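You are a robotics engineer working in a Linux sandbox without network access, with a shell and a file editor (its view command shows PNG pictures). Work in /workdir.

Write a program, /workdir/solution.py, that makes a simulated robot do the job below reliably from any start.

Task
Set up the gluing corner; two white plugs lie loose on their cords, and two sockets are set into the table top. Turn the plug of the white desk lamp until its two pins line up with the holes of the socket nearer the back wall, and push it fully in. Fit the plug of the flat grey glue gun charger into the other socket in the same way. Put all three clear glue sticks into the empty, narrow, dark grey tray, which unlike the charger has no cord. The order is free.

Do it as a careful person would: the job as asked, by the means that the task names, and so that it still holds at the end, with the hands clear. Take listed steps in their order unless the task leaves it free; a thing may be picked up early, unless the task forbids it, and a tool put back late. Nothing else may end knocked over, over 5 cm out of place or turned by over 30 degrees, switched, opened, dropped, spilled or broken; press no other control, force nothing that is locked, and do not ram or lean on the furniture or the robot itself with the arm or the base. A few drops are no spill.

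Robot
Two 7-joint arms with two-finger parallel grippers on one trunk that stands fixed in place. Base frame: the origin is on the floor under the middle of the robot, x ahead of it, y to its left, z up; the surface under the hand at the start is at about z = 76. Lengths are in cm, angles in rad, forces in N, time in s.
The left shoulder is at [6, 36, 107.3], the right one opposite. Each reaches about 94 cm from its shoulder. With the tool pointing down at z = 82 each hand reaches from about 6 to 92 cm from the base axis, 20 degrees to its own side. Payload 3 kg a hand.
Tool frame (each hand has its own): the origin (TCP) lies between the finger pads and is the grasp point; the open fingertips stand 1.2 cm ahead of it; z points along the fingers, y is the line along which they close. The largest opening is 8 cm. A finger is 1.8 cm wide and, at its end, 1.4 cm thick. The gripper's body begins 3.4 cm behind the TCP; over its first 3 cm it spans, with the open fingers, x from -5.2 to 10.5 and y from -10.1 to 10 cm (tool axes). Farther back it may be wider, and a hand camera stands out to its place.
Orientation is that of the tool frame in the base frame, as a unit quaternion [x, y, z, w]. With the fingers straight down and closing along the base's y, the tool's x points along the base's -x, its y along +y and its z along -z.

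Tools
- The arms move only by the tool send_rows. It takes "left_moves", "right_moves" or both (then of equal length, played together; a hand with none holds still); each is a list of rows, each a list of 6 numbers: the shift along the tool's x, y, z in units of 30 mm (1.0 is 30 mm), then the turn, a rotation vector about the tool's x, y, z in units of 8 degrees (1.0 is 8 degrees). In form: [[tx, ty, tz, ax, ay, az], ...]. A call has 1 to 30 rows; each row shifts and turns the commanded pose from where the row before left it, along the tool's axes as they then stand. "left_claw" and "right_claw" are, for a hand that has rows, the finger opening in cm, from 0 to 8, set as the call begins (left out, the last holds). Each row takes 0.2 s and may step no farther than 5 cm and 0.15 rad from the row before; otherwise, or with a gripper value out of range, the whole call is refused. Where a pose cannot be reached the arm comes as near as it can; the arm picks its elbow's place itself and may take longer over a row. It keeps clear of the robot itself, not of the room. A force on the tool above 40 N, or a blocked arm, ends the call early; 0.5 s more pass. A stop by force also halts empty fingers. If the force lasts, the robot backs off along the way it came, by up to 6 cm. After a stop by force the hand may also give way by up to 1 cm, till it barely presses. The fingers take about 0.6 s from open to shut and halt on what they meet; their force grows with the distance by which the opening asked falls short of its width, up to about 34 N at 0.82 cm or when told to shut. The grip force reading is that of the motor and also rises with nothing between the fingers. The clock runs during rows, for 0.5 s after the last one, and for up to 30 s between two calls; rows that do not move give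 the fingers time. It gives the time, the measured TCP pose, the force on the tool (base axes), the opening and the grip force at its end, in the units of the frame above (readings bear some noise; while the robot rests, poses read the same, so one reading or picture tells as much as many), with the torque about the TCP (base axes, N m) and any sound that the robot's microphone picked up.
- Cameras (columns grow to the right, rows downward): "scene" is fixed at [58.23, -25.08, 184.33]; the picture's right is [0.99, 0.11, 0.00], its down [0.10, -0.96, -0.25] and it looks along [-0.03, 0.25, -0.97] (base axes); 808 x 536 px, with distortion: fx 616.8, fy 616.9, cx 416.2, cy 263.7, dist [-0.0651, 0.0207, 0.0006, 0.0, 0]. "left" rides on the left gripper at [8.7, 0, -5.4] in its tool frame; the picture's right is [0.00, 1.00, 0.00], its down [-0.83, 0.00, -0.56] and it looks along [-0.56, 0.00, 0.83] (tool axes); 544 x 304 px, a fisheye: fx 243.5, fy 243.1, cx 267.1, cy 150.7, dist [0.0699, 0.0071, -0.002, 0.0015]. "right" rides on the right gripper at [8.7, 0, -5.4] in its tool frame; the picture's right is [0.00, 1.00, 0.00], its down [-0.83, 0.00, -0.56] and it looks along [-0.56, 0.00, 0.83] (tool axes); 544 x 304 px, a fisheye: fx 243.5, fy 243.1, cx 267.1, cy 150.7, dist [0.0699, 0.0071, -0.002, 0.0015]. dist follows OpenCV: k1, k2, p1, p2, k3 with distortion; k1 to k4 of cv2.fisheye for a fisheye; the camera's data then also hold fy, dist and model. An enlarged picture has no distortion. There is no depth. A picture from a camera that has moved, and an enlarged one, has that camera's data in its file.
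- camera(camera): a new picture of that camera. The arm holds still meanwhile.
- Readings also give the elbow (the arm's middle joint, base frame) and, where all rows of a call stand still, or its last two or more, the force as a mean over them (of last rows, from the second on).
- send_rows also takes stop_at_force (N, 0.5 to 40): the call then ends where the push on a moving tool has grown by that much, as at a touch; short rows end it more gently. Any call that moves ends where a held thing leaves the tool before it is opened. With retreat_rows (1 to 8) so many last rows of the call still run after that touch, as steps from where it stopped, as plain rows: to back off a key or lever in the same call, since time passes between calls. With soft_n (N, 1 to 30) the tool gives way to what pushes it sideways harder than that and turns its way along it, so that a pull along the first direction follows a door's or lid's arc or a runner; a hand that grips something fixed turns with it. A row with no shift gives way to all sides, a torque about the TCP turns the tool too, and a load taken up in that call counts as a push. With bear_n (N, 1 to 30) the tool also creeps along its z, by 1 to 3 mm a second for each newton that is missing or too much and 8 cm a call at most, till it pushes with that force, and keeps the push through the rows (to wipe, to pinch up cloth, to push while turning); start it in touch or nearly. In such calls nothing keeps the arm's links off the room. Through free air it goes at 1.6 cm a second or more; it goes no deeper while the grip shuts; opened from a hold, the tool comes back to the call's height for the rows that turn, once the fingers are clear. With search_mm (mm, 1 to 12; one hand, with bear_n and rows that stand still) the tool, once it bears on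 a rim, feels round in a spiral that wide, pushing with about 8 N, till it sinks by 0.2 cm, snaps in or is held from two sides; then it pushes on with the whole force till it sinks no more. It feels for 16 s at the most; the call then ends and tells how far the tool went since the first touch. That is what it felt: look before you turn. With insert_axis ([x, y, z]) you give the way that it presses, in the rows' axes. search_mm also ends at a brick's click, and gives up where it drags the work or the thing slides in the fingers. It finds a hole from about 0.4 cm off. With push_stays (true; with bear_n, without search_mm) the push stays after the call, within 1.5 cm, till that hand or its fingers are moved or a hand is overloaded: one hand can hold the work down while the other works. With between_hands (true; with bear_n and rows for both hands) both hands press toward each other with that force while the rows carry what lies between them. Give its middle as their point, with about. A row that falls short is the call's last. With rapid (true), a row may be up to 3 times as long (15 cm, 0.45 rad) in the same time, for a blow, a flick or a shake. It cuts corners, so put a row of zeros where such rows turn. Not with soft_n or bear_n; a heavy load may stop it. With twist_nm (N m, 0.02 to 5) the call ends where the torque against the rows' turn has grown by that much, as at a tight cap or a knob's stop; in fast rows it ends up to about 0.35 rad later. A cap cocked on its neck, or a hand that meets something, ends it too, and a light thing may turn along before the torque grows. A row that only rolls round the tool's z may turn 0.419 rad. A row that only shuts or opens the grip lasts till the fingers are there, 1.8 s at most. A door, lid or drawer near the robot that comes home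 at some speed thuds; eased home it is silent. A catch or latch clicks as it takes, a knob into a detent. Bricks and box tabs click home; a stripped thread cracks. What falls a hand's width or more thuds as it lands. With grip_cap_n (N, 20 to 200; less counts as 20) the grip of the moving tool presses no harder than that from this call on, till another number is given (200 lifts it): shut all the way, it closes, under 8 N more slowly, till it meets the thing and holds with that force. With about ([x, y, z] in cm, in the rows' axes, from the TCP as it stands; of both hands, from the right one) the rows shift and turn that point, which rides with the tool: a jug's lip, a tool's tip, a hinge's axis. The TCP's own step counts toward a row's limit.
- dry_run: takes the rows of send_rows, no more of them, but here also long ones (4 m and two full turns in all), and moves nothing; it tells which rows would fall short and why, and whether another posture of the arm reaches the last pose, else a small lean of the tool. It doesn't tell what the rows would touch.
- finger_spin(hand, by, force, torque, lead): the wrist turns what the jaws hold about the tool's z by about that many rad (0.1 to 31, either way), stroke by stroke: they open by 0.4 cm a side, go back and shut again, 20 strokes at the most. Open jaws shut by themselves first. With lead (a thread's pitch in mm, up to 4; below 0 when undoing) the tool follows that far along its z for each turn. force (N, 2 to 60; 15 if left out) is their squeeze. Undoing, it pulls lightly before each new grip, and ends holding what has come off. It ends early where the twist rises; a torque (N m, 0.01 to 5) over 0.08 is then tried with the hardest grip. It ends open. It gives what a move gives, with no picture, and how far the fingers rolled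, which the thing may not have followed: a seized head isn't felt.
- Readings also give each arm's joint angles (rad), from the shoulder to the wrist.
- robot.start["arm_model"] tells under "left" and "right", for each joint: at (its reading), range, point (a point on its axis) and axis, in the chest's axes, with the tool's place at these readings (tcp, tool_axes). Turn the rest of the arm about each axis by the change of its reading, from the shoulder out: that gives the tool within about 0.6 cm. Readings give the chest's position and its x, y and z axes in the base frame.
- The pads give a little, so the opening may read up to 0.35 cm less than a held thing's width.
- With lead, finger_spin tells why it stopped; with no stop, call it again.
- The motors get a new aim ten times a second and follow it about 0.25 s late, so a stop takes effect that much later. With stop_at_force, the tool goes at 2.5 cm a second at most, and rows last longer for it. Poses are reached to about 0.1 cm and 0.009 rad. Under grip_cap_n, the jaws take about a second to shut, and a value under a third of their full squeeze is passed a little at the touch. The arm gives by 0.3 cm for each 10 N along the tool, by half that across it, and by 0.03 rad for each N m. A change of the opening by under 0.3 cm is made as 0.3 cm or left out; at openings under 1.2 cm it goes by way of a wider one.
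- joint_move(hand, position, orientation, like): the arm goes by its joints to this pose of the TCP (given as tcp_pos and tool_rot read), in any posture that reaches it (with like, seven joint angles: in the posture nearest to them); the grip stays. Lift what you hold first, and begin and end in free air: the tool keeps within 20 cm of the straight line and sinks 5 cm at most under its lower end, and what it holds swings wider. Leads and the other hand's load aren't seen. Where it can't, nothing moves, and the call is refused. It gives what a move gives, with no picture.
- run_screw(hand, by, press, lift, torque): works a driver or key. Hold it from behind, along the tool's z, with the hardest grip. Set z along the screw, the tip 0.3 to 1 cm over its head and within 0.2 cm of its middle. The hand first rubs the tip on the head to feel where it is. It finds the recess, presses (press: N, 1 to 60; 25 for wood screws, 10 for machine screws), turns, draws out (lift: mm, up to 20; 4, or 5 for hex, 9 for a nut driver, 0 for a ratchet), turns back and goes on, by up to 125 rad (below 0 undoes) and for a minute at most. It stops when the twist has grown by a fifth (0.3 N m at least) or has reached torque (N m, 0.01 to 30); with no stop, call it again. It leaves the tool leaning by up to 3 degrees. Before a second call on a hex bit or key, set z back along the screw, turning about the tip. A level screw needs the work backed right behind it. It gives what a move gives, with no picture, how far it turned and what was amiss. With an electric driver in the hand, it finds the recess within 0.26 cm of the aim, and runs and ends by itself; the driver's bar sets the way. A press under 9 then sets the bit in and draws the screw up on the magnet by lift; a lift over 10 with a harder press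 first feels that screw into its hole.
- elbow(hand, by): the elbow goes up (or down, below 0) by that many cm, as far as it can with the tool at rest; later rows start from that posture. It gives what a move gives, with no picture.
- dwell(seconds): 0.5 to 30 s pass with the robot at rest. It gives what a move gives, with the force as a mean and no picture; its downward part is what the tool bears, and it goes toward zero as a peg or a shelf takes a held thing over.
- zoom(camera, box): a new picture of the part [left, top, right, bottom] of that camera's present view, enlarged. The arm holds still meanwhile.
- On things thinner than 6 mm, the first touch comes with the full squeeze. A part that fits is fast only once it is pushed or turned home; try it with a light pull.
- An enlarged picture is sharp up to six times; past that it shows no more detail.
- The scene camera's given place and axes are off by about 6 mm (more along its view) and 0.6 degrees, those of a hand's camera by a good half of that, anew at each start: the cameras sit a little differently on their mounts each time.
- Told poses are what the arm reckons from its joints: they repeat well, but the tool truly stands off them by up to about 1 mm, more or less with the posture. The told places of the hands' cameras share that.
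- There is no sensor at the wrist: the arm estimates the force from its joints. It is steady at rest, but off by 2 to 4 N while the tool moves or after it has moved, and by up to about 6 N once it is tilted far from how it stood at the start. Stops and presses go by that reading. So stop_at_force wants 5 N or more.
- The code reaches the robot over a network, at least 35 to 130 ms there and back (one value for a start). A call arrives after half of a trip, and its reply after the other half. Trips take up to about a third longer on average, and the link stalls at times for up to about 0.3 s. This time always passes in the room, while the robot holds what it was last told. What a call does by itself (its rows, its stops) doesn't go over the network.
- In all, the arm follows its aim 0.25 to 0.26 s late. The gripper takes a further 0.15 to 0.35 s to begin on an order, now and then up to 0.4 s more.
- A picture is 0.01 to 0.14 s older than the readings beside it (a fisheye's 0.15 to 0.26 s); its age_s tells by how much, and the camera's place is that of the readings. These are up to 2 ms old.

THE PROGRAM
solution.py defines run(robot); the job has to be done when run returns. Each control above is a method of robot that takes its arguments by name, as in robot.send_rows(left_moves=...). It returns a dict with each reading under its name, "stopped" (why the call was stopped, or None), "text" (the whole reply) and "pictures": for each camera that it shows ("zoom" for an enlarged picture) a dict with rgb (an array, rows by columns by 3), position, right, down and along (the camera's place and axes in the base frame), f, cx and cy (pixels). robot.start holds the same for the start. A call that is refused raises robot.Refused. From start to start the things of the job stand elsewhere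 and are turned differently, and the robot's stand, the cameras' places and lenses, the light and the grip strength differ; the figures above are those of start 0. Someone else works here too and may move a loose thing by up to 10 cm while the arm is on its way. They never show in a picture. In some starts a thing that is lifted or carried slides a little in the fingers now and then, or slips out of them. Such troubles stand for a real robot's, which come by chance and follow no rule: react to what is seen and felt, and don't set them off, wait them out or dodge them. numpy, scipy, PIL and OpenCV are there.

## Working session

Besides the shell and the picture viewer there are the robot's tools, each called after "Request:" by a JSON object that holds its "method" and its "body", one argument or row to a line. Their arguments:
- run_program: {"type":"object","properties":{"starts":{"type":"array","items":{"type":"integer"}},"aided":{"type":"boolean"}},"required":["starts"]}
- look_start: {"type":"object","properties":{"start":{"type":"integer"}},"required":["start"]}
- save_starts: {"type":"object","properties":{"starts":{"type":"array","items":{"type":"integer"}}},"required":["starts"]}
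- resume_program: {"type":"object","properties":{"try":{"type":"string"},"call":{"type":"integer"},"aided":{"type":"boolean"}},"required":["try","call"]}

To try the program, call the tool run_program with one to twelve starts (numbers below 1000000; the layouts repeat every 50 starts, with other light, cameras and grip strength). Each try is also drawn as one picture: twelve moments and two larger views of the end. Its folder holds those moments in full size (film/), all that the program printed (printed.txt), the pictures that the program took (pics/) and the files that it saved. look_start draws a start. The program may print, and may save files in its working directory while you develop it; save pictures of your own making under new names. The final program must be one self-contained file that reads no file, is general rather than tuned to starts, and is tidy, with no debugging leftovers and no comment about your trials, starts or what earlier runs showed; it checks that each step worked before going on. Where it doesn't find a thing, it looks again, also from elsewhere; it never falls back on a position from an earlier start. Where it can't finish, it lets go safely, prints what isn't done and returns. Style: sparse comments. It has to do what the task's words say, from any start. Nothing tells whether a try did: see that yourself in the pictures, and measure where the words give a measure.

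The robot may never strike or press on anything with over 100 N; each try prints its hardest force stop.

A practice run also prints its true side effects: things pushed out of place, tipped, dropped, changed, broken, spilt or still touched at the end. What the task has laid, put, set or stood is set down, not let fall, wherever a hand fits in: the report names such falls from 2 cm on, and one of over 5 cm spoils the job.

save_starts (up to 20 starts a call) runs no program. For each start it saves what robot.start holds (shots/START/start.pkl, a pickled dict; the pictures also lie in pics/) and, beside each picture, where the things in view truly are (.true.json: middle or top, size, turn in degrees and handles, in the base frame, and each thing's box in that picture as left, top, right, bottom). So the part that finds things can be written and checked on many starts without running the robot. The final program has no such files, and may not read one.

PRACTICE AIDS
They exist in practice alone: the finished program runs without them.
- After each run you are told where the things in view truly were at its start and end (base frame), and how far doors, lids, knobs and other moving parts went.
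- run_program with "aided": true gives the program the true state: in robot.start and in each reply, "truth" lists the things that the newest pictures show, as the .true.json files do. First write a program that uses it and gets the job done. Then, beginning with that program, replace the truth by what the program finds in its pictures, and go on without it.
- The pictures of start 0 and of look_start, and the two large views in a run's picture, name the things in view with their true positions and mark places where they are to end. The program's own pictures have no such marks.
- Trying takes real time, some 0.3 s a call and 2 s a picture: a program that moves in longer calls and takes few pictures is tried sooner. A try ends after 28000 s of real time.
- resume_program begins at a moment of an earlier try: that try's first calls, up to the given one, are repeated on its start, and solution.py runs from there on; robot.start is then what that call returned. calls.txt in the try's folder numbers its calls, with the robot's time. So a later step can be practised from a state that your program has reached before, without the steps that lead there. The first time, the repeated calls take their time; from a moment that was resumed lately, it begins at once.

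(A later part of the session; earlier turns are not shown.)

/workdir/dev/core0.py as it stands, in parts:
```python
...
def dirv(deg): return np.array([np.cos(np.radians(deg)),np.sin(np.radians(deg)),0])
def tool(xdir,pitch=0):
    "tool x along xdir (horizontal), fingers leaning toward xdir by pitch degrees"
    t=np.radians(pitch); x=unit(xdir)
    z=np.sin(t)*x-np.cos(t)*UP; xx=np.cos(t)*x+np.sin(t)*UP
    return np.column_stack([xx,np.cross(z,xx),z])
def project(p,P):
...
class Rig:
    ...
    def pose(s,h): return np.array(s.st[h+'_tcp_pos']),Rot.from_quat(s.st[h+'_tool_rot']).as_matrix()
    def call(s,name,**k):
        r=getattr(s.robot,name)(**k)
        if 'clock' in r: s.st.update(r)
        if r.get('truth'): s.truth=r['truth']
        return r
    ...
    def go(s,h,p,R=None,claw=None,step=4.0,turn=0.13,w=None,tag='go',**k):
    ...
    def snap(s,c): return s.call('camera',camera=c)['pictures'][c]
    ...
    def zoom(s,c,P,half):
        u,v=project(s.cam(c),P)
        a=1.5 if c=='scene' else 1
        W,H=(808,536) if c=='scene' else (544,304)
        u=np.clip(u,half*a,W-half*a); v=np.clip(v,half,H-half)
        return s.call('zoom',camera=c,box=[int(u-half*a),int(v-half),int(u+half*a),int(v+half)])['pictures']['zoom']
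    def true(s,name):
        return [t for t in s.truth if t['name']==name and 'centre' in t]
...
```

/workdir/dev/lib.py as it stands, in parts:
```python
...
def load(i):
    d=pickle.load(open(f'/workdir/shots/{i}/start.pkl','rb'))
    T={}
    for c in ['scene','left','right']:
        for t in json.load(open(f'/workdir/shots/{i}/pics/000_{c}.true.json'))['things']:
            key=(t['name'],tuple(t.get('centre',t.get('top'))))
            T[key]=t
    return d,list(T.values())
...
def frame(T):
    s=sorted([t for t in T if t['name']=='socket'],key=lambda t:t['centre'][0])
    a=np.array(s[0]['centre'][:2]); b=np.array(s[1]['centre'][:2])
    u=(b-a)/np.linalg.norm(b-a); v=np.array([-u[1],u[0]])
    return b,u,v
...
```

View /workdir/dev/a.png

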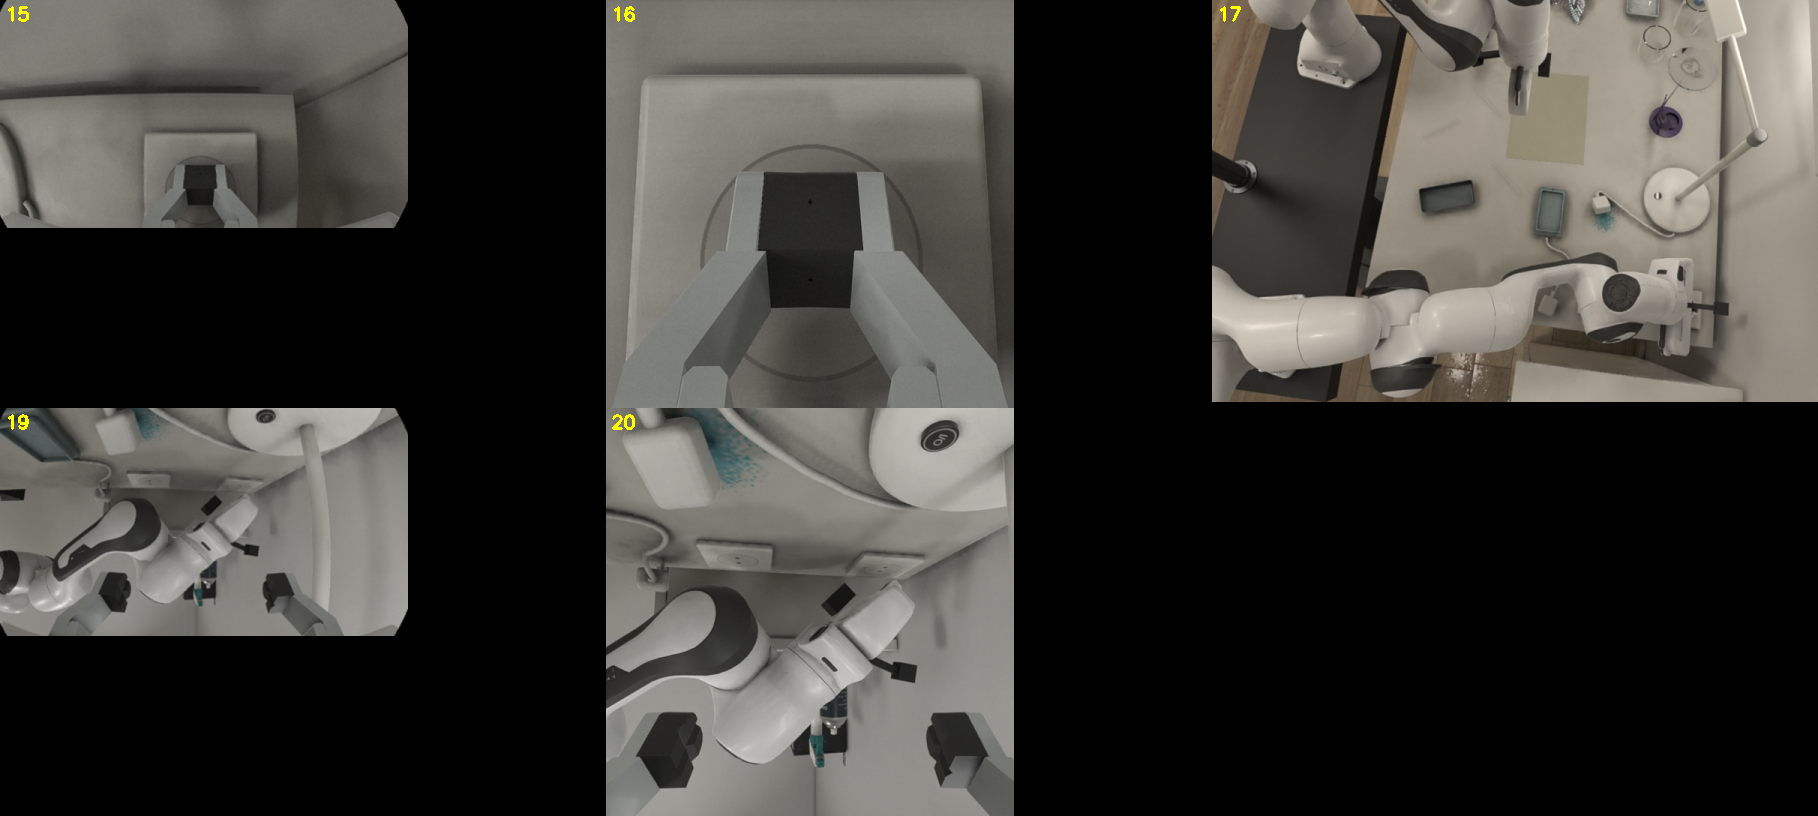

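```bash
cd /workdir; cat > dev/kin0.py <<'E'
import numpy as np
from scipy.spatial.transform import Rotation as Rot
def rotv(v):
    a=np.linalg.norm(v)
    if a<1e-12: return np.eye(3)
    x,y,z=v/a; K=np.array([[0,-z,y],[z,0,-x],[-y,x,0]])
    return np.eye(3)+np.sin(a)*K+(1-np.cos(a))*K@K
def logm(R): return Rot.from_matrix(R).as_rotvec()
class Kin:
    def __init__(s,m,chest):
        s.at=np.array(m['at']); s.rng=np.array(m['range']); s.pt=np.array(m['point'])+chest; s.ax=np.array(m['axis']); s.ax/=np.linalg.norm(s.ax,axis=1)[:,None]
        s.tcp=np.array(m['tcp'])+chest; s.R0=np.array(m['tool_axes']).T
    def fk(s,q):
        R=np.eye(3); t=np.zeros(3); P=[];A=[]
        for i in range(7):
            P.append(R@s.pt[i]+t); A.append(R@s.ax[i])
            Ri=rotv(s.ax[i]*(q[i]-s.at[i])); t=R@(s.pt[i]-Ri@s.pt[i])+t; R=R@Ri
        return R@s.tcp+t,R@s.R0,np.array(P),np.array(A)
    def step(s,q,p,R,W,it=6):
        for _ in range(it):
            pp,RR,P,A=s.fk(q)
            J=np.r_[np.cross(A,pp-P).T/100,A.T]; e=np.r_[(p-pp)/100,logm(R@RR.T)]
            q=q+W*(J.T@np.linalg.solve((J*W)@J.T+1e-5*np.eye(6),e))
        return q
E
python3 - <<'E'
import sys,json,glob; sys.path.insert(0,'/workdir/dev')
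from lib import *
from kin0 import *
np.set_printoptions(precision=3,suppress=True,linewidth=160)
d,T=load(0)
k=Kin(d['arm_model']['right'],np.array(d['chest position']))
log=pickle.load(open(glob.glob('runs/007*/log.pkl')[0],'rb'))
q=k.at.copy()
for p,R,j in log[:10]:
    pp,RR,_,_=k.fk(np.array(j)); 
    p0,R0,_,_=k.fk(q); w=logm(R0.T@R)
    if w[2]>3: w=-w
    for s in np.linspace(0,1,30)[1:]: q=k.step(q,p0+(p-p0)*s,R0@rotv(w*s),np.ones(7),2)
    print('fkerr',pp-p,'pred',q,'true',np.array(j))
    q=np.array(j)
# hand outline in the side view
def back(js,px,plane_y):
    p=json.load(open(js)); d=np.array(p['along'])+(px[0]-p['cx'])/p['f']*np.array(p['right'])+(px[1]-p['cy'])/p['f']*np.array(p['down'])
    o=np.array(p['position']); return o+d*(plane_y-o[1])/d[1]
tcp=np.array([63.37,-22.76,84.95])
def t18(px,y): P=back('runs/005_start0/pics/018_zoom.json',((px[0]-1932)/0.797,px[1]/0.797),-22.76+y)-tcp; return -P[0],-P[2]
for n,px,y in [('box',(2177,213),2),('box',(2205,213),2),('box',(2205,254),2),('cam',(2025,240),1.2),('cam',(2045,218),1.2),('cam',(2068,232),1.2),('cam',(2050,258),1.2),('hand',(2124,202),10),('hand',(2173,202),10),('hand',(2122,307),10),('hand',(2176,307),10),('flange',(2100,285),0),('flange',(2194,285),0)]: print(n,np.round(t18(px,y),2))
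def t17(px,y): P=back('runs/005_start0/pics/017_zoom.json',((px[0]-1288)/0.797,px[1]/0.797),-22.76+y)-tcp; return -P[0],-P[2]
for n,px,y in [('tip',(1497,193),3.1),('fing',(1462,230),3.2),('fing',(1534,230),3.2),('knee',(1497,262),3.2),('body',(1421,255),1.3),('body',(1572,255),1.3),('bot',(1550,206),1.3),('top',(1550,299),1.3),('pin',(1497,138),0.95),('pin',(1489,170),0.95),('pin',(1506,170),0.95),('slv',(1620,244),0),('slv',(1620,282),0),('cord',(1672,220),0),('cord',(1697,220),0),('hand',(1497,377),10)]: print(n,np.round(t17(px,y),2))
S=[];
for i in range(50):
    d,T=load(i); o,u,v=frame(T)
    for t in T:
        if t['name']=='hot glue stick': c=np.array(t['centre']); S.append([(c[:2]-o)@u,(c[:2]-o)@v,c[2],min(np.hypot(c[0]-6,c[1]-36),np.hypot(c[0]-6,c[1]+36)),t['tilt']])
S=np.array(S); print(len(S),S.min(0),S.max(0),np.sort(S[:,3])[-8:],np.sort(S[:,0])[-8:],np.sort(S[:,2])[-4:])
E
```

```text
fkerr [0.051 0.032 0.05 ] pred [ 0.18   0.205  0.102  2.051 -0.027  0.887 -2.819] true [ 0.157  0.206  0.126  2.049 -0.031  0.888 -2.819]
fkerr [-0.026 -0.081  0.058] pred [ 0.559  0.705 -0.459  1.819 -0.519 -0.105 -2.263] true [ 0.559  0.703 -0.459  1.822 -0.513 -0.105 -2.269]
fkerr [ 0.016 -0.101  0.033] pred [ 0.359  1.098 -0.291  1.33  -0.458 -0.026 -2.327] true [ 0.354  1.096 -0.288  1.328 -0.483 -0.023 -2.304]
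fkerr [ 0.106 -0.054 -0.027] pred [ 0.27   1.243 -0.193  1.08  -0.463  0.072 -2.387] true [ 0.267  1.248 -0.19   1.07  -0.469  0.079 -2.381]
fkerr [-0.025  0.01  -0.086] pred [ 0.242  1.287 -0.153  0.991 -0.461  0.117 -2.421] true [ 0.237  1.288 -0.145  0.99  -0.464  0.117 -2.429]
fkerr [0.004 0.08  0.091] pred [ 0.218  1.342 -0.115  0.885 -0.449  0.168 -2.466] true [ 0.22   1.34  -0.117  0.885 -0.45   0.171 -2.461]
fkerr [0.066 0.075 0.19 ] pred [ 0.206  1.376 -0.094  0.821 -0.44   0.198 -2.492] true [ 0.208  1.375 -0.096  0.817 -0.442  0.202 -2.489]
fkerr [-0.054 -0.076 -0.098] pred [ 0.196  1.417 -0.073  0.743 -0.429  0.234 -2.523] true [ 0.197  1.415 -0.077  0.749 -0.431  0.232 -2.515]
fkerr [ 0.065 -0.029  0.028] pred [ 0.186  1.477 -0.049  0.634 -0.41   0.283 -2.564] true [ 0.182  1.485 -0.037  0.618 -0.408  0.291 -2.583]
fkerr [-0.137  0.085  0.071] pred [ 0.261  1.565 -0.263  0.499 -0.023  0.331 -2.734] true [ 0.222  1.581 -0.154  0.456 -0.185  0.349 -2.681]
box [-2.67 -4.56]
box [-5.16 -4.57]
box [-5.09 -8.16]
cam [11.07 -6.97]
cam [ 9.31 -5.  ]
cam [ 7.19 -6.27]
cam [ 8.76 -8.58]
hand [ 1.48 -3.65]
hand [-1.72 -3.66]
hand [  1.58 -10.28]
hand [ -1.85 -10.29]
flange [  4.4  -11.24]
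flange [ -4.35 -11.27]
tip [0.04 1.19]
fing [0.93 0.23]
fing [-0.89  0.23]
knee [ 0.05 -0.58]
body [ 2.1  -0.17]
body [-1.96 -0.19]
bot [-1.38  1.15]
top [-1.36 -1.37]
pin [0.05 3.1 ]
pin [0.27 2.21]
pin [-0.19  2.2 ]
slv [-3.39  0.28]
slv [-3.37 -0.79]
cord [-4.86  0.95]
cord [-5.56  0.95]
hand [ 0.02 -3.56]
150 [-71.533  -7.596  76.3    22.091   0.   ] [-39.252  55.445  76.3    86.829   0.   ] [67.353 67.578 67.966 68.899 73.047 76.269 82.69  86.829] [-43.187 -42.62  -42.214 -42.194 -42.147 -42.069 -41.8   -39.252] [76.3 76.3 76.3 76.3]
```

```bash
cd /workdir; mkdir -p src; cat > src/a_geom.py <<'E'
"""Gluing corner: plug in the lamp and the charger, and put the glue sticks into their tray."""

import itertools

import cv2
import numpy as np
from scipy import ndimage, optimize
from scipy.spatial.transform import Rotation

UP = np.array([0.0, 0.0, 1.0])
DOWN_TOOL = np.diag([1.0, -1.0, -1.0])
TABLE_Z = 76.0


# ---------------------------------------------------------------- geometry

def unit(a):
    a = np.asarray(a, float)
    return a / np.maximum(np.linalg.norm(a, axis=-1, keepdims=True), 1e-12)


def norm(a):
    return np.linalg.norm(a, axis=-1)


def dot(a, b):
    return (a * b).sum(-1)


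def wrap(angle, period=2 * np.pi):
    return (angle + period / 2) % period - period / 2


def heading(angle):
    return np.stack([np.cos(angle), np.sin(angle), 0 * angle], -1)


def bearing(v):
    return np.arctan2(v[..., 1], v[..., 0])


def rot(v):
    v = np.asarray(v, float)
    return Rotation.from_rotvec(v.reshape(-1, 3)).as_matrix().reshape(v.shape + (3,))


def rotvec(R):
    return Rotation.from_matrix(R.reshape(-1, 3, 3)).as_rotvec().reshape(R.shape[:-1])


def turned(R, v):
    return (R @ np.asarray(v, float)[..., None])[..., 0]


def inv(R):
    return np.swapaxes(R, -1, -2)


def yawed(angle):
    return rot(np.multiply.outer(angle, UP))


def tool_frame(azimuth, pitch=0.0):
    """Tool x points along azimuth; the fingers lean that way by pitch."""
    return yawed(azimuth) @ rot(np.multiply.outer(pitch, [0, -1.0, 0])) @ DOWN_TOOL


def swing_twist(R):
    """Splits a tool frame into its lean (a level rotation vector) and its azimuth."""
    z = R[..., 2]
    swing = unit(np.cross(-UP, z)) * np.arccos(np.clip(-z[..., 2], -1, 1))[..., None]
    return swing, bearing((rot(-swing) @ R)[..., 0])


def from_swing_twist(swing, azimuth):
    return rot(swing) @ yawed(azimuth) @ DOWN_TOOL


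def box_distance(points, half):
    d = np.abs(points) - half
    return norm(np.maximum(d, 0)) + np.minimum(d.max(-1), 0)


E
cat > src/b_kin.py <<'E'
# ---------------------------------------------------------------- arm model

class Chain:
    """Kinematics of one arm, for whole batches of postures."""

    def __init__(self, model, chest):
        self.zero = np.array(model["at"])
        self.low, self.high = np.array(model["range"]).T
        self.points = np.array(model["point"]) + chest
        self.axes = unit(model["axis"])
        self.tcp = np.array(model["tcp"]) + chest
        self.frame = Rotation.from_matrix(np.array(model["tool_axes"]).T).as_matrix()
        self.shoulder = self.points[1]
        cross = np.cross(self.axes[:, None], np.eye(3)).transpose(0, 2, 1)
        self.cross, self.cross2 = cross, cross @ cross

    def forward(self, q):
        R, t = np.tile(np.eye(3), (len(q), 1, 1)), np.zeros((len(q), 3))
        sin, cos = np.sin(q - self.zero), np.cos(q - self.zero)
        points, axes = [], []
        for i in range(7):
            points.append(R @ self.points[i] + t)
            axes.append(R @ self.axes[i])
            R = R @ (np.eye(3) + sin[:, i, None, None] * self.cross[i]
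                     + (1 - cos[:, i, None, None]) * self.cross2[i])
            t = points[-1] - R @ self.points[i]
        return R @ self.tcp + t, R @ self.frame, np.stack(points, 1), np.stack(axes, 1)

    def track(self, q, p, R, rounds=3):
        """Least-change joint steps toward a pose, as the arm itself takes them."""
        low, high = self.low + 0.03, self.high - 0.03
        low[3] = 0.47
        for k in range(rounds + 1):
            now_p, now_R, points, axes = self.forward(q)
            slip = np.cross(now_R, R, axis=1).sum(2) / 2
            error = np.concatenate([(p - now_p) / 100, slip], 1)
            if k == rounds:
                return q, np.maximum(norm(p - now_p), 20 * norm(slip))
            J = inv(np.concatenate([np.cross(axes, now_p[:, None] - points) / 100, axes], 2))
            for _ in range(2):
                solved = np.linalg.solve(J @ inv(J) + 2e-5 * np.eye(6), error[..., None])
                step = (inv(J) @ solved)[..., 0]
                free = ((q > low) | (step > 0)) & ((q < high) | (step < 0))
                if free.all():
                    break
                J = J * free[:, None]
            step *= np.minimum(1, 0.25 / (np.abs(step).max(1, keepdims=True) + 1e-9))
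            q = np.clip(q + step, low, high)

    def spare_reach(self, p, R):
        """How much farther the arm could stretch with the tool at this pose."""
        z = R[..., 2]
        d = self.shoulder - p + 20.7 * z
        along = dot(d, z)
        return 71.95 - np.hypot(along, norm(d - along[..., None] * z) - 8.8)

    def links(self, q):
        """Spheres (centres, radii) that cover the arm from the shoulder to the flange."""
        p, R, points, axes = self.forward(q)
        shoulder, upper, elbow, wrist = (points[:, i] for i in (1, 2, 3, 5))
        fore = axes[:, 4] * np.sign(dot(axes[:, 4], wrist - elbow))[:, None]
        side, z = axes[:, 5], R[..., 2]
        balls = [(shoulder + f * (upper - shoulder), 6.5) for f in (0.3, 0.55, 0.8)]
        balls += [(elbow + s * axes[:, 3], 6.2) for s in (-5, 0, 5)]
        balls += [(wrist - s * fore, 5.8) for s in (32, 27, 22)]
        balls += [(wrist - s * fore + 8 * side, r) for s, r in ((19, 3.6), (14, 3.4), (9, 3.8), (4, 4.4))]
        balls += [(wrist + s * side, 5.0) for s in (0, 4, 7.5)]
        balls += [(p - s * z, 4.7) for s in (13, 16.5, 20.7, 24.5)]
        return np.stack([c for c, _ in balls], 1), np.array([r for _, r in balls])


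def hand_spheres(gap):
    """Spheres (centres in the tool frame, radii) that cover the hand, its camera and fingers."""
    balls = [(x, y, z, 1.2) for y in (-9, -6.8, -4.5, -2.2, 0, 2.2, 4.5, 6.8, 9)
             for z, w in ((-4.7, 0.8), (-7.2, 1.0), (-9.5, 1.6)) for x in (-w, w)]
    balls += [(x, y, z, 0.6) for x in (-4.7, -3.2) for y in (-1.4, 0, 1.4) for z in (-5.0, -6.4, -7.8)]
    balls += [(9.1, 0, -6.7, 2.2), (6.3, 0, -8.3, 1.0), (-4.6, 4.6, -12.6, 2.8), (-4.6, -4.6, -12.6, 1.0)]
    body = len(balls)
    for s in (-1, 1):
        balls += [(x, s * (gap / 2 + y), z, 0.4) for x in (-0.5, 0.5) for y in (0.4, 1.0) for z in (0.8, 0)]
        balls += [(0, s * (gap / 2 + y), z, r) for y, z, r in ((1.2, -1.2, 0.95), (1.8, -2.5, 1.05))]
    balls = np.array(balls)
    return balls[:, :3], balls[:, 3], body


E
python3 - <<'E'
import sys; sys.path.insert(0,'/workdir/dev')
from lib import load,frame,project
exec(open('src/a_geom.py').read()+open('src/b_kin.py').read())
D=[load(i) for i in range(50)]
def park(d,h,p,R):
    c=Chain(d['arm_model'][h],np.array(d['chest position'])); q=c.zero[None].copy()
    p0,R0,_,_=c.forward(q); s0,a0=swing_twist(R0[0]); s1,a1=swing_twist(R); a1=a0+wrap(a1-a0)
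    for s in np.linspace(0,1,12)[1:]: q,e=c.track(q,p0+(p-p0)*s,from_swing_twist(s0+(s1-s0)*s,a0+(a1-a0)*s)[None])
    C,r=c.links(q); hc,hr,_=hand_spheres(8)
    return np.r_[C[0],p+hc@R.T],np.r_[r,hr],e[0],q[0]
for h,sg in (('right',-1),('left',1)):
  for p in ([50,21,100],[35,50,108],[25,60,108],[15,70,108],[5,72,108],[25,60,120],[15,65,120]):
    occ=[];err=[]
    for d,T in D:
        o,u,v=frame(T); U,V=np.meshgrid(np.arange(-74,6,3.),np.arange(-8,60,3.)); k=(U<-36)|(V<32)
        G=np.c_[o+U[k][:,None]*u+V[k][:,None]*v,np.full(k.sum(),76.)]
        pp=np.array(p,float)*[1,sg,1]
        az=np.pi+np.arctan2(pp[1]-sg*36,pp[0]-6)*0.7
        C,r,e,q=park(d,h,pp,tool_frame(az))
        cam=d['pictures']['scene']['position']; dr=unit(G-cam); w=C-cam
        t=dr@w.T; dist=np.sqrt(np.maximum((w**2).sum(1)-t**2,0))
        occ.append((dist<r+1).any(1).mean()); err.append(e)
    print(h,p,'occl mean %.3f max %.3f n>0 %d'%(np.mean(occ),np.max(occ),(np.array(occ)>0).sum()),'err %.2f'%max(err),q.round(2))
E
```

```text
right [50, 21, 100] occl mean 0.114 max 0.448 n>0 39 err 0.00 [ 0.15 -0.16  0.18  2.44  0.04  0.85  0.07]
right [35, 50, 108] occl mean 0.000 max 0.000 n>0 0 err 0.00 [-0.25 -0.75 -0.18  2.71 -0.14  1.18 -0.01]
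right [25, 60, 108] occl mean 0.000 max 0.000 n>0 0 err 0.00 [-0.5  -0.85 -0.36  2.74 -0.28  1.23 -0.01]
right [15, 70, 108] occl mean 0.000 max 0.000 n>0 0 err 0.00 [-0.68 -0.74 -0.56  2.62 -0.4   1.21 -0.05]
right [5, 72, 108] occl mean 0.000 max 0.000 n>0 0 err 0.00 [-0.79 -0.79 -0.7   2.59 -0.51  1.25 -0.04]
right [25, 60, 120] occl mean 0.000 max 0.000 n>0 0 err 0.00 [-0.41 -0.87 -0.33  2.44 -0.25  1.54  0.01]
right [15, 65, 120] occl mean 0.000 max 0.000 n>0 0 err 0.00 [-0.56 -0.94 -0.45  2.43 -0.36  1.6   0.04]
left [50, 21, 100] occl mean 0.041 max 0.182 n>0 37 err 0.00 [ 0.19 -0.15  0.13  2.44  0.03  0.85  0.08]
left [35, 50, 108] occl mean 0.000 max 0.000 n>0 0 err 0.00 [-0.2  -0.76 -0.22  2.71 -0.17  1.18  0.01]
left [25, 60, 108] occl mean 0.000 max 0.000 n>0 0 err 0.00 [-0.45 -0.87 -0.4   2.74 -0.32  1.24  0.02]
left [15, 70, 108] occl mean 0.000 max 0.000 n>0 0 err 0.00 [-0.63 -0.76 -0.6   2.62 -0.43  1.22 -0.02]
left [5, 72, 108] occl mean 0.000 max 0.000 n>0 0 err 0.00 [-0.74 -0.82 -0.74  2.59 -0.54  1.27 -0.  ]
left [25, 60, 120] occl mean 0.000 max 0.000 n>0 0 err 0.00 [-0.35 -0.88 -0.36  2.43 -0.28  1.56  0.05]
left [15, 65, 120] occl mean 0.000 max 0.000 n>0 0 err 0.00 [-0.5  -0.97 -0.49  2.43 -0.39  1.62  0.08]
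```

```bash
cd /workdir; cat > dev/e4.py <<'E'
def run(robot):
    g=Rig(robot)
    so=sorted(g.true('socket'),key=lambda t:t['centre'][0]); near=np.array(so[0]['centre']); far=np.array(so[1]['centre'])
    plugs=g.true('glue gun charger plug')[:1]+g.true('craft lamp plug')[:1]
    u=unit(far-near); v=np.cross(UP,u)
    rows={}
    for h,sg in (('left',1),('right',-1)):
        rows[h]=g.rows(h,np.array([40,48*sg,106.]),tool(dirv(180+sg*15)),step=3)
    n=max(len(r) for r in rows.values())
    g.call('send_rows',**{h+'_moves':r+[[0]*6]*(n-len(r)) for h,r in rows.items()})
    sc=g.snap('scene')
    U,V=np.meshgrid(np.arange(-77,9,2.),np.arange(-11,63,2.)); k=(U<-34)|(V<34)
    G=far+U[k][:,None]*u+V[k][:,None]*v
    px=project(sc,G); px=px[(px[:,0]>0)&(px[:,0]<808)&(px[:,1]>0)&(px[:,1]<536)]
    dist=(G.mean(0)-sc['position'])@sc['along']
    side=min(536,808*0.06*sc['f']/dist)
    lo,hi=np.maximum(px.min(0)-4,0),np.minimum(px.max(0)+4,[808,536])
    n=np.ceil((hi-lo)/side).astype(int); sz=(hi-lo)/n
    print('side',side,n,sz)
    for i in range(n[0]):
        for j in range(n[1]):
            a=lo+sz*[i,j]; b=a+sz
            if ((px>a)&(px<b)).all(1).any():
                a=np.maximum(a-4,0); b=np.minimum(b+4,[808,536])
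                r=g.call('zoom',camera='scene',box=[int(x) for x in (*a,*b)]); print(r['text'],r['pictures']['zoom']['rgb'].shape)
    for t in plugs:
        c=project(sc,t['centre']); c=np.clip(c,67,[808-67,536-67])
        r=g.call('zoom',camera='scene',box=[int(x) for x in (*(c-67),*(c+67))]); print(r['text'],r['pictures']['zoom']['rgb'].shape)
E
cat dev/core0.py dev/e4.py > solution.py
```

```text
(no output)
```

Request:
{"method": "run_program", "body": {
  "starts": [100,101],
  "aided": true
}}

```text
start 100: the program ran to its end; ended at 4 s after 10 calls; force stops 0; side effects: none; picture: runs/008_start100/film.png
truly, at the start (base frame, cm): glue gun charger plug middle [63.4, -22.7, 78.1], turned 162.0 degrees; socket middle [74.4, -19.5, 75.8], turned -92.0 degrees; craft lamp plug middle [73.6, 0.9, 77.8], turned -162.0 degrees; socket middle [93.9, -20.0, 75.8], turned -92.0 degrees; hot glue stick middle [43.5, 25.6, 76.3], turned -43.0 degrees; glue stick tray top [37.3, -0.1, 76.2], turned -163.0 degrees; hot glue stick middle [50.6, 6.0, 76.3], turned 138.0 degrees; hot glue stick middle [32.9, 17.2, 76.3], turned 34.0 degrees; silicone glue mat middle [59.2, 23.5, 76.1], turned -89.0 degrees; glue gun switch middle [39.2, 49.0, 89.1], slid to 0.0 (shut 0.0, open 0.7); glue gun charger cord middle [65.2, -13.7, 77.2]; glue stick tray middle [37.3, -0.1, 76.9], turned -163.0 degrees; cordless glue gun middle [39.1, 45.2, 82.4], turned -92.0 degrees; polishing cloth middle [71.1, -55.6, 88.3], its own corners [[58.6, -42.2, 88.3], [57.6, -67.1, 88.3], [82.8, -68.4, 88.3], [83.8, -43.5, 88.4]], 100% lying open; glue gun charger middle [61.9, -1.2, 77.0], turned -92.0 degrees
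truly, at the end (base frame, cm): glue gun charger plug middle [63.4, -22.7, 78.1], turned 162.0 degrees; socket middle [74.4, -19.5, 75.8], turned -92.0 degrees; craft lamp plug middle [73.6, 0.9, 77.8], turned -162.0 degrees; socket middle [93.9, -20.0, 75.8], turned -92.0 degrees; hot glue stick middle [43.5, 25.6, 76.3], turned -43.0 degrees; glue stick tray top [37.3, -0.1, 76.2], turned -163.0 degrees; hot glue stick middle [50.6, 6.0, 76.3], turned 138.0 degrees; hot glue stick middle [32.9, 17.2, 76.3], turned 34.0 degrees; glue gun switch middle [39.2, 49.0, 89.1], slid to 0.0 (shut 0.0, open 0.7); cordless glue gun middle [39.1, 45.2, 82.4], turned -92.0 degrees; polishing cloth middle [71.1, -55.6, 88.3], its own corners [[58.6, -42.2, 88.3], [57.6, -67.1, 88.3], [82.8, -68.4, 88.3], [83.8, -43.5, 88.4]], 100% lying open; jewelled butterfly candle holder middle [61.3, 58.2, 77.8], turned 152.0 degrees; large rhinestone sheet middle [60.2, 67.9, 76.0], turned -74.0 degrees; silicone glue mat middle [59.2, 23.5, 76.1], turned -89.0 degrees; tweezers middle [56.6, 75.9, 76.5], turned 5.0 degrees; tweezers leg middle [55.9, 76.4, 76.4], turned to -0.0 degrees (shut 0.0, open 4.0)
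truly, parts that move: glue gun switch slides from 0 (shut) to 7 (open) mm: 0 at the start, 0 to 0 on the way, 0 at the end; tweezers leg turns from 0 (shut) to 4 (open) degrees: -0 at the start, -0 to -0 on the way, -0 at the end
side 250.2796432378104 [3 2] [188.06450135 235.29900891]
2.15 times; it has an f, cx and cy of its own (539, 808, 3)
2.16 times; it has an f, cx and cy of its own (539, 808, 3)
2.18 times; it has an f, cx and cy of its own (539, 808, 3)
2.19 times; it has an f, cx and cy of its own (539, 808, 3)
2.15 times; it has an f, cx and cy of its own (539, 808, 3)
2.17 times; it has an f, cx and cy of its own (539, 808, 3)
3.99 times; it has an f, cx and cy of its own (539, 808, 3)
3.97 times; it has an f, cx and cy of its own (539, 808, 3)

start 101: the program ran to its end; ended at 3 s after 8 calls; force stops 0; side effects: none; picture: runs/008_start101/film.png
truly, at the start (base frame, cm): glue gun charger plug middle [60.4, -2.7, 78.1], turned -10.0 degrees; socket middle [79.6, -22.7, 75.8], turned -131.0 degrees; craft lamp plug middle [95.3, -23.3, 78.1], turned -178.0 degrees; socket middle [94.3, -35.6, 75.8], turned -131.0 degrees; hot glue stick middle [81.7, 26.7, 76.3], turned 104.0 degrees; glue stick tray top [68.2, 33.5, 76.2], turned -127.0 degrees; hot glue stick middle [55.3, -4.5, 76.3], turned 150.0 degrees; hot glue stick middle [58.1, 24.1, 76.3], turned -74.0 degrees; glue stick tray middle [68.2, 33.5, 76.9], turned -127.0 degrees; polishing cloth middle [54.0, -48.4, 88.3], its own corners [[53.0, -30.1, 88.3], [36.2, -48.5, 88.3], [54.7, -65.7, 88.3], [71.5, -47.2, 88.4]], 100% lying open; glue gun charger cord middle [66.7, -7.5, 77.1]; spray paint button middle [78.0, -51.9, 104.4], slid to -0.0 (shut 0.0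, open 0.2); silver spray paint middle [78.0, -51.9, 95.8], turned -131.0 degrees; glue gun charger middle [81.7, -6.6, 77.0], turned 171.0 degrees
truly, at the end (base frame, cm): glue gun charger plug middle [60.4, -2.7, 78.1], turned -10.0 degrees; socket middle [79.6, -22.7, 75.8], turned -131.0 degrees; craft lamp plug middle [95.3, -23.3, 78.1], turned -178.0 degrees; socket middle [94.3, -35.6, 75.8], turned -131.0 degrees; hot glue stick middle [81.7, 26.7, 76.3], turned 104.0 degrees; glue stick tray top [68.2, 33.5, 76.2], turned -127.0 degrees; hot glue stick middle [55.3, -4.5, 76.3], turned 150.0 degrees; hot glue stick middle [58.1, 24.1, 76.3], turned -74.0 degrees; polishing cloth middle [54.0, -48.4, 88.3], its own corners [[53.0, -30.1, 88.3], [36.2, -48.5, 88.3], [54.7, -65.7, 88.3], [71.5, -47.2, 88.4]], 100% lying open; spray bottle middle [68.0, -61.7, 101.5], turned -131.0 degrees; thread spool middle [56.0, -75.8, 98.6], turned 29.0 degrees; second left findings cabinet drawer middle [58.1, -77.6, 105.5], slid to 0.0 (shut 0.0, open 12.5); top craft chest drawer middle [43.0, -63.8, 74.9], slid to 0.0 (shut 0.0, open 34.3); thread spool middle [56.0, -75.8, 91.3], turned -131.0 degrees; third left findings cabinet drawer middle [58.1, -77.6, 98.2], slid to 0.0 (shut 0.0, open 12.5); acrylic ice crystal middle [49.7, -83.0, 104.5], turned 6.0 degrees
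truly, parts that move: spray paint button slides from 0 (shut) to 2 (open) mm: -0 at the start, -0 to -0 on the way, -0 at the end; top craft chest drawer slides from 0 (shut) to 343 (open) mm: 0 at the start, 0 to 0 on the way, 0 at the end; bottom left findings cabinet drawer slides from 0 (shut) to 125 (open) mm: 0 at the start, 0 to 0 on the way, 0 at the end; second left findings cabinet drawer slides from 0 (shut) to 125 (open) mm: 0 at the start, 0 to 0 on the way, 0 at the end; third left findings cabinet drawer slides from 0 (shut) to 125 (open) mm: 0 at the start, 0 to 0 on the way, 0 at the end
side 231.57852359100528 [2 2] [223.19323985 210.09724935]
2.40 times; it has an f, cx and cy of its own (539, 808, 3)
2.44 times; it has an f, cx and cy of its own (539, 808, 3)
2.39 times; it has an f, cx and cy of its own (539, 808, 3)
2.43 times; it has an f, cx and cy of its own (539, 808, 3)
4.00 times; it has an f, cx and cy of its own (539, 808, 3)
3.96 times; it has an f, cx and cy of its own (539, 808, 3)
```

```bash
cd /workdir; ls runs; cat runs/*start100/printed.txt runs/*start101/printed.txt
```

```text
004_start0
005_start0
006_start0
007_start0
008_start100
008_start101
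side 250.2796432378104 [3 2] [188.06450135 235.29900891]
2.15 times; it has an f, cx and cy of its own (539, 808, 3)
2.16 times; it has an f, cx and cy of its own (539, 808, 3)
2.18 times; it has an f, cx and cy of its own (539, 808, 3)
2.19 times; it has an f, cx and cy of its own (539, 808, 3)
2.15 times; it has an f, cx and cy of its own (539, 808, 3)
2.17 times; it has an f, cx and cy of its own (539, 808, 3)
3.99 times; it has an f, cx and cy of its own (539, 808, 3)
3.97 times; it has an f, cx and cy of its own (539, 808, 3)
side 231.57852359100528 [2 2] [223.19323985 210.09724935]
2.40 times; it has an f, cx and cy of its own (539, 808, 3)
2.44 times; it has an f, cx and cy of its own (539, 808, 3)
2.39 times; it has an f, cx and cy of its own (539, 808, 3)
2.43 times; it has an f, cx and cy of its own (539, 808, 3)
4.00 times; it has an f, cx and cy of its own (539, 808, 3)
3.96 times; it has an f, cx and cy of its own (539, 808, 3)
```

```bash
cd /workdir; python3 - <<'E'
s=open('dev/e4.py').read()
s=s.replace("side=min(536,808*0.06*sc['f']/dist)","side=min(536,539*0.075*sc['f']/dist)*np.array([1.5,1])")
s=s.replace("; print(r['text'],r['pictures']['zoom']['rgb'].shape)","").replace("    print('side',side,n,sz)\n","")
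s=s.replace("c=np.clip(c,67,[808-67,536-67])","hb=np.array([67,45]); c=np.clip(c,hb,[808-67,536-45])").replace("(*(c-67),*(c+67))","(*(c-hb),*(c+hb))")
s+='''    sti=[np.array(t['centre']) for t in robot.start['truth'] if t['name']=='hot glue stick']
    c=min(sti,key=lambda c:np.hypot(c[0]-45,c[1]+10))
    az=np.arctan2(c[1]+36,c[0]-6)
    R=tool(dirv(np.degrees(az)+180))
    g.say=lambda *a:None
    g.go('right',c+[0,0,12],R,claw=4)
    g.zoom('right',c,130)
'''
open('dev/e4.py','w').write(s)
E
cat dev/core0.py dev/e4.py > solution.py
```

```text
(no output)
```

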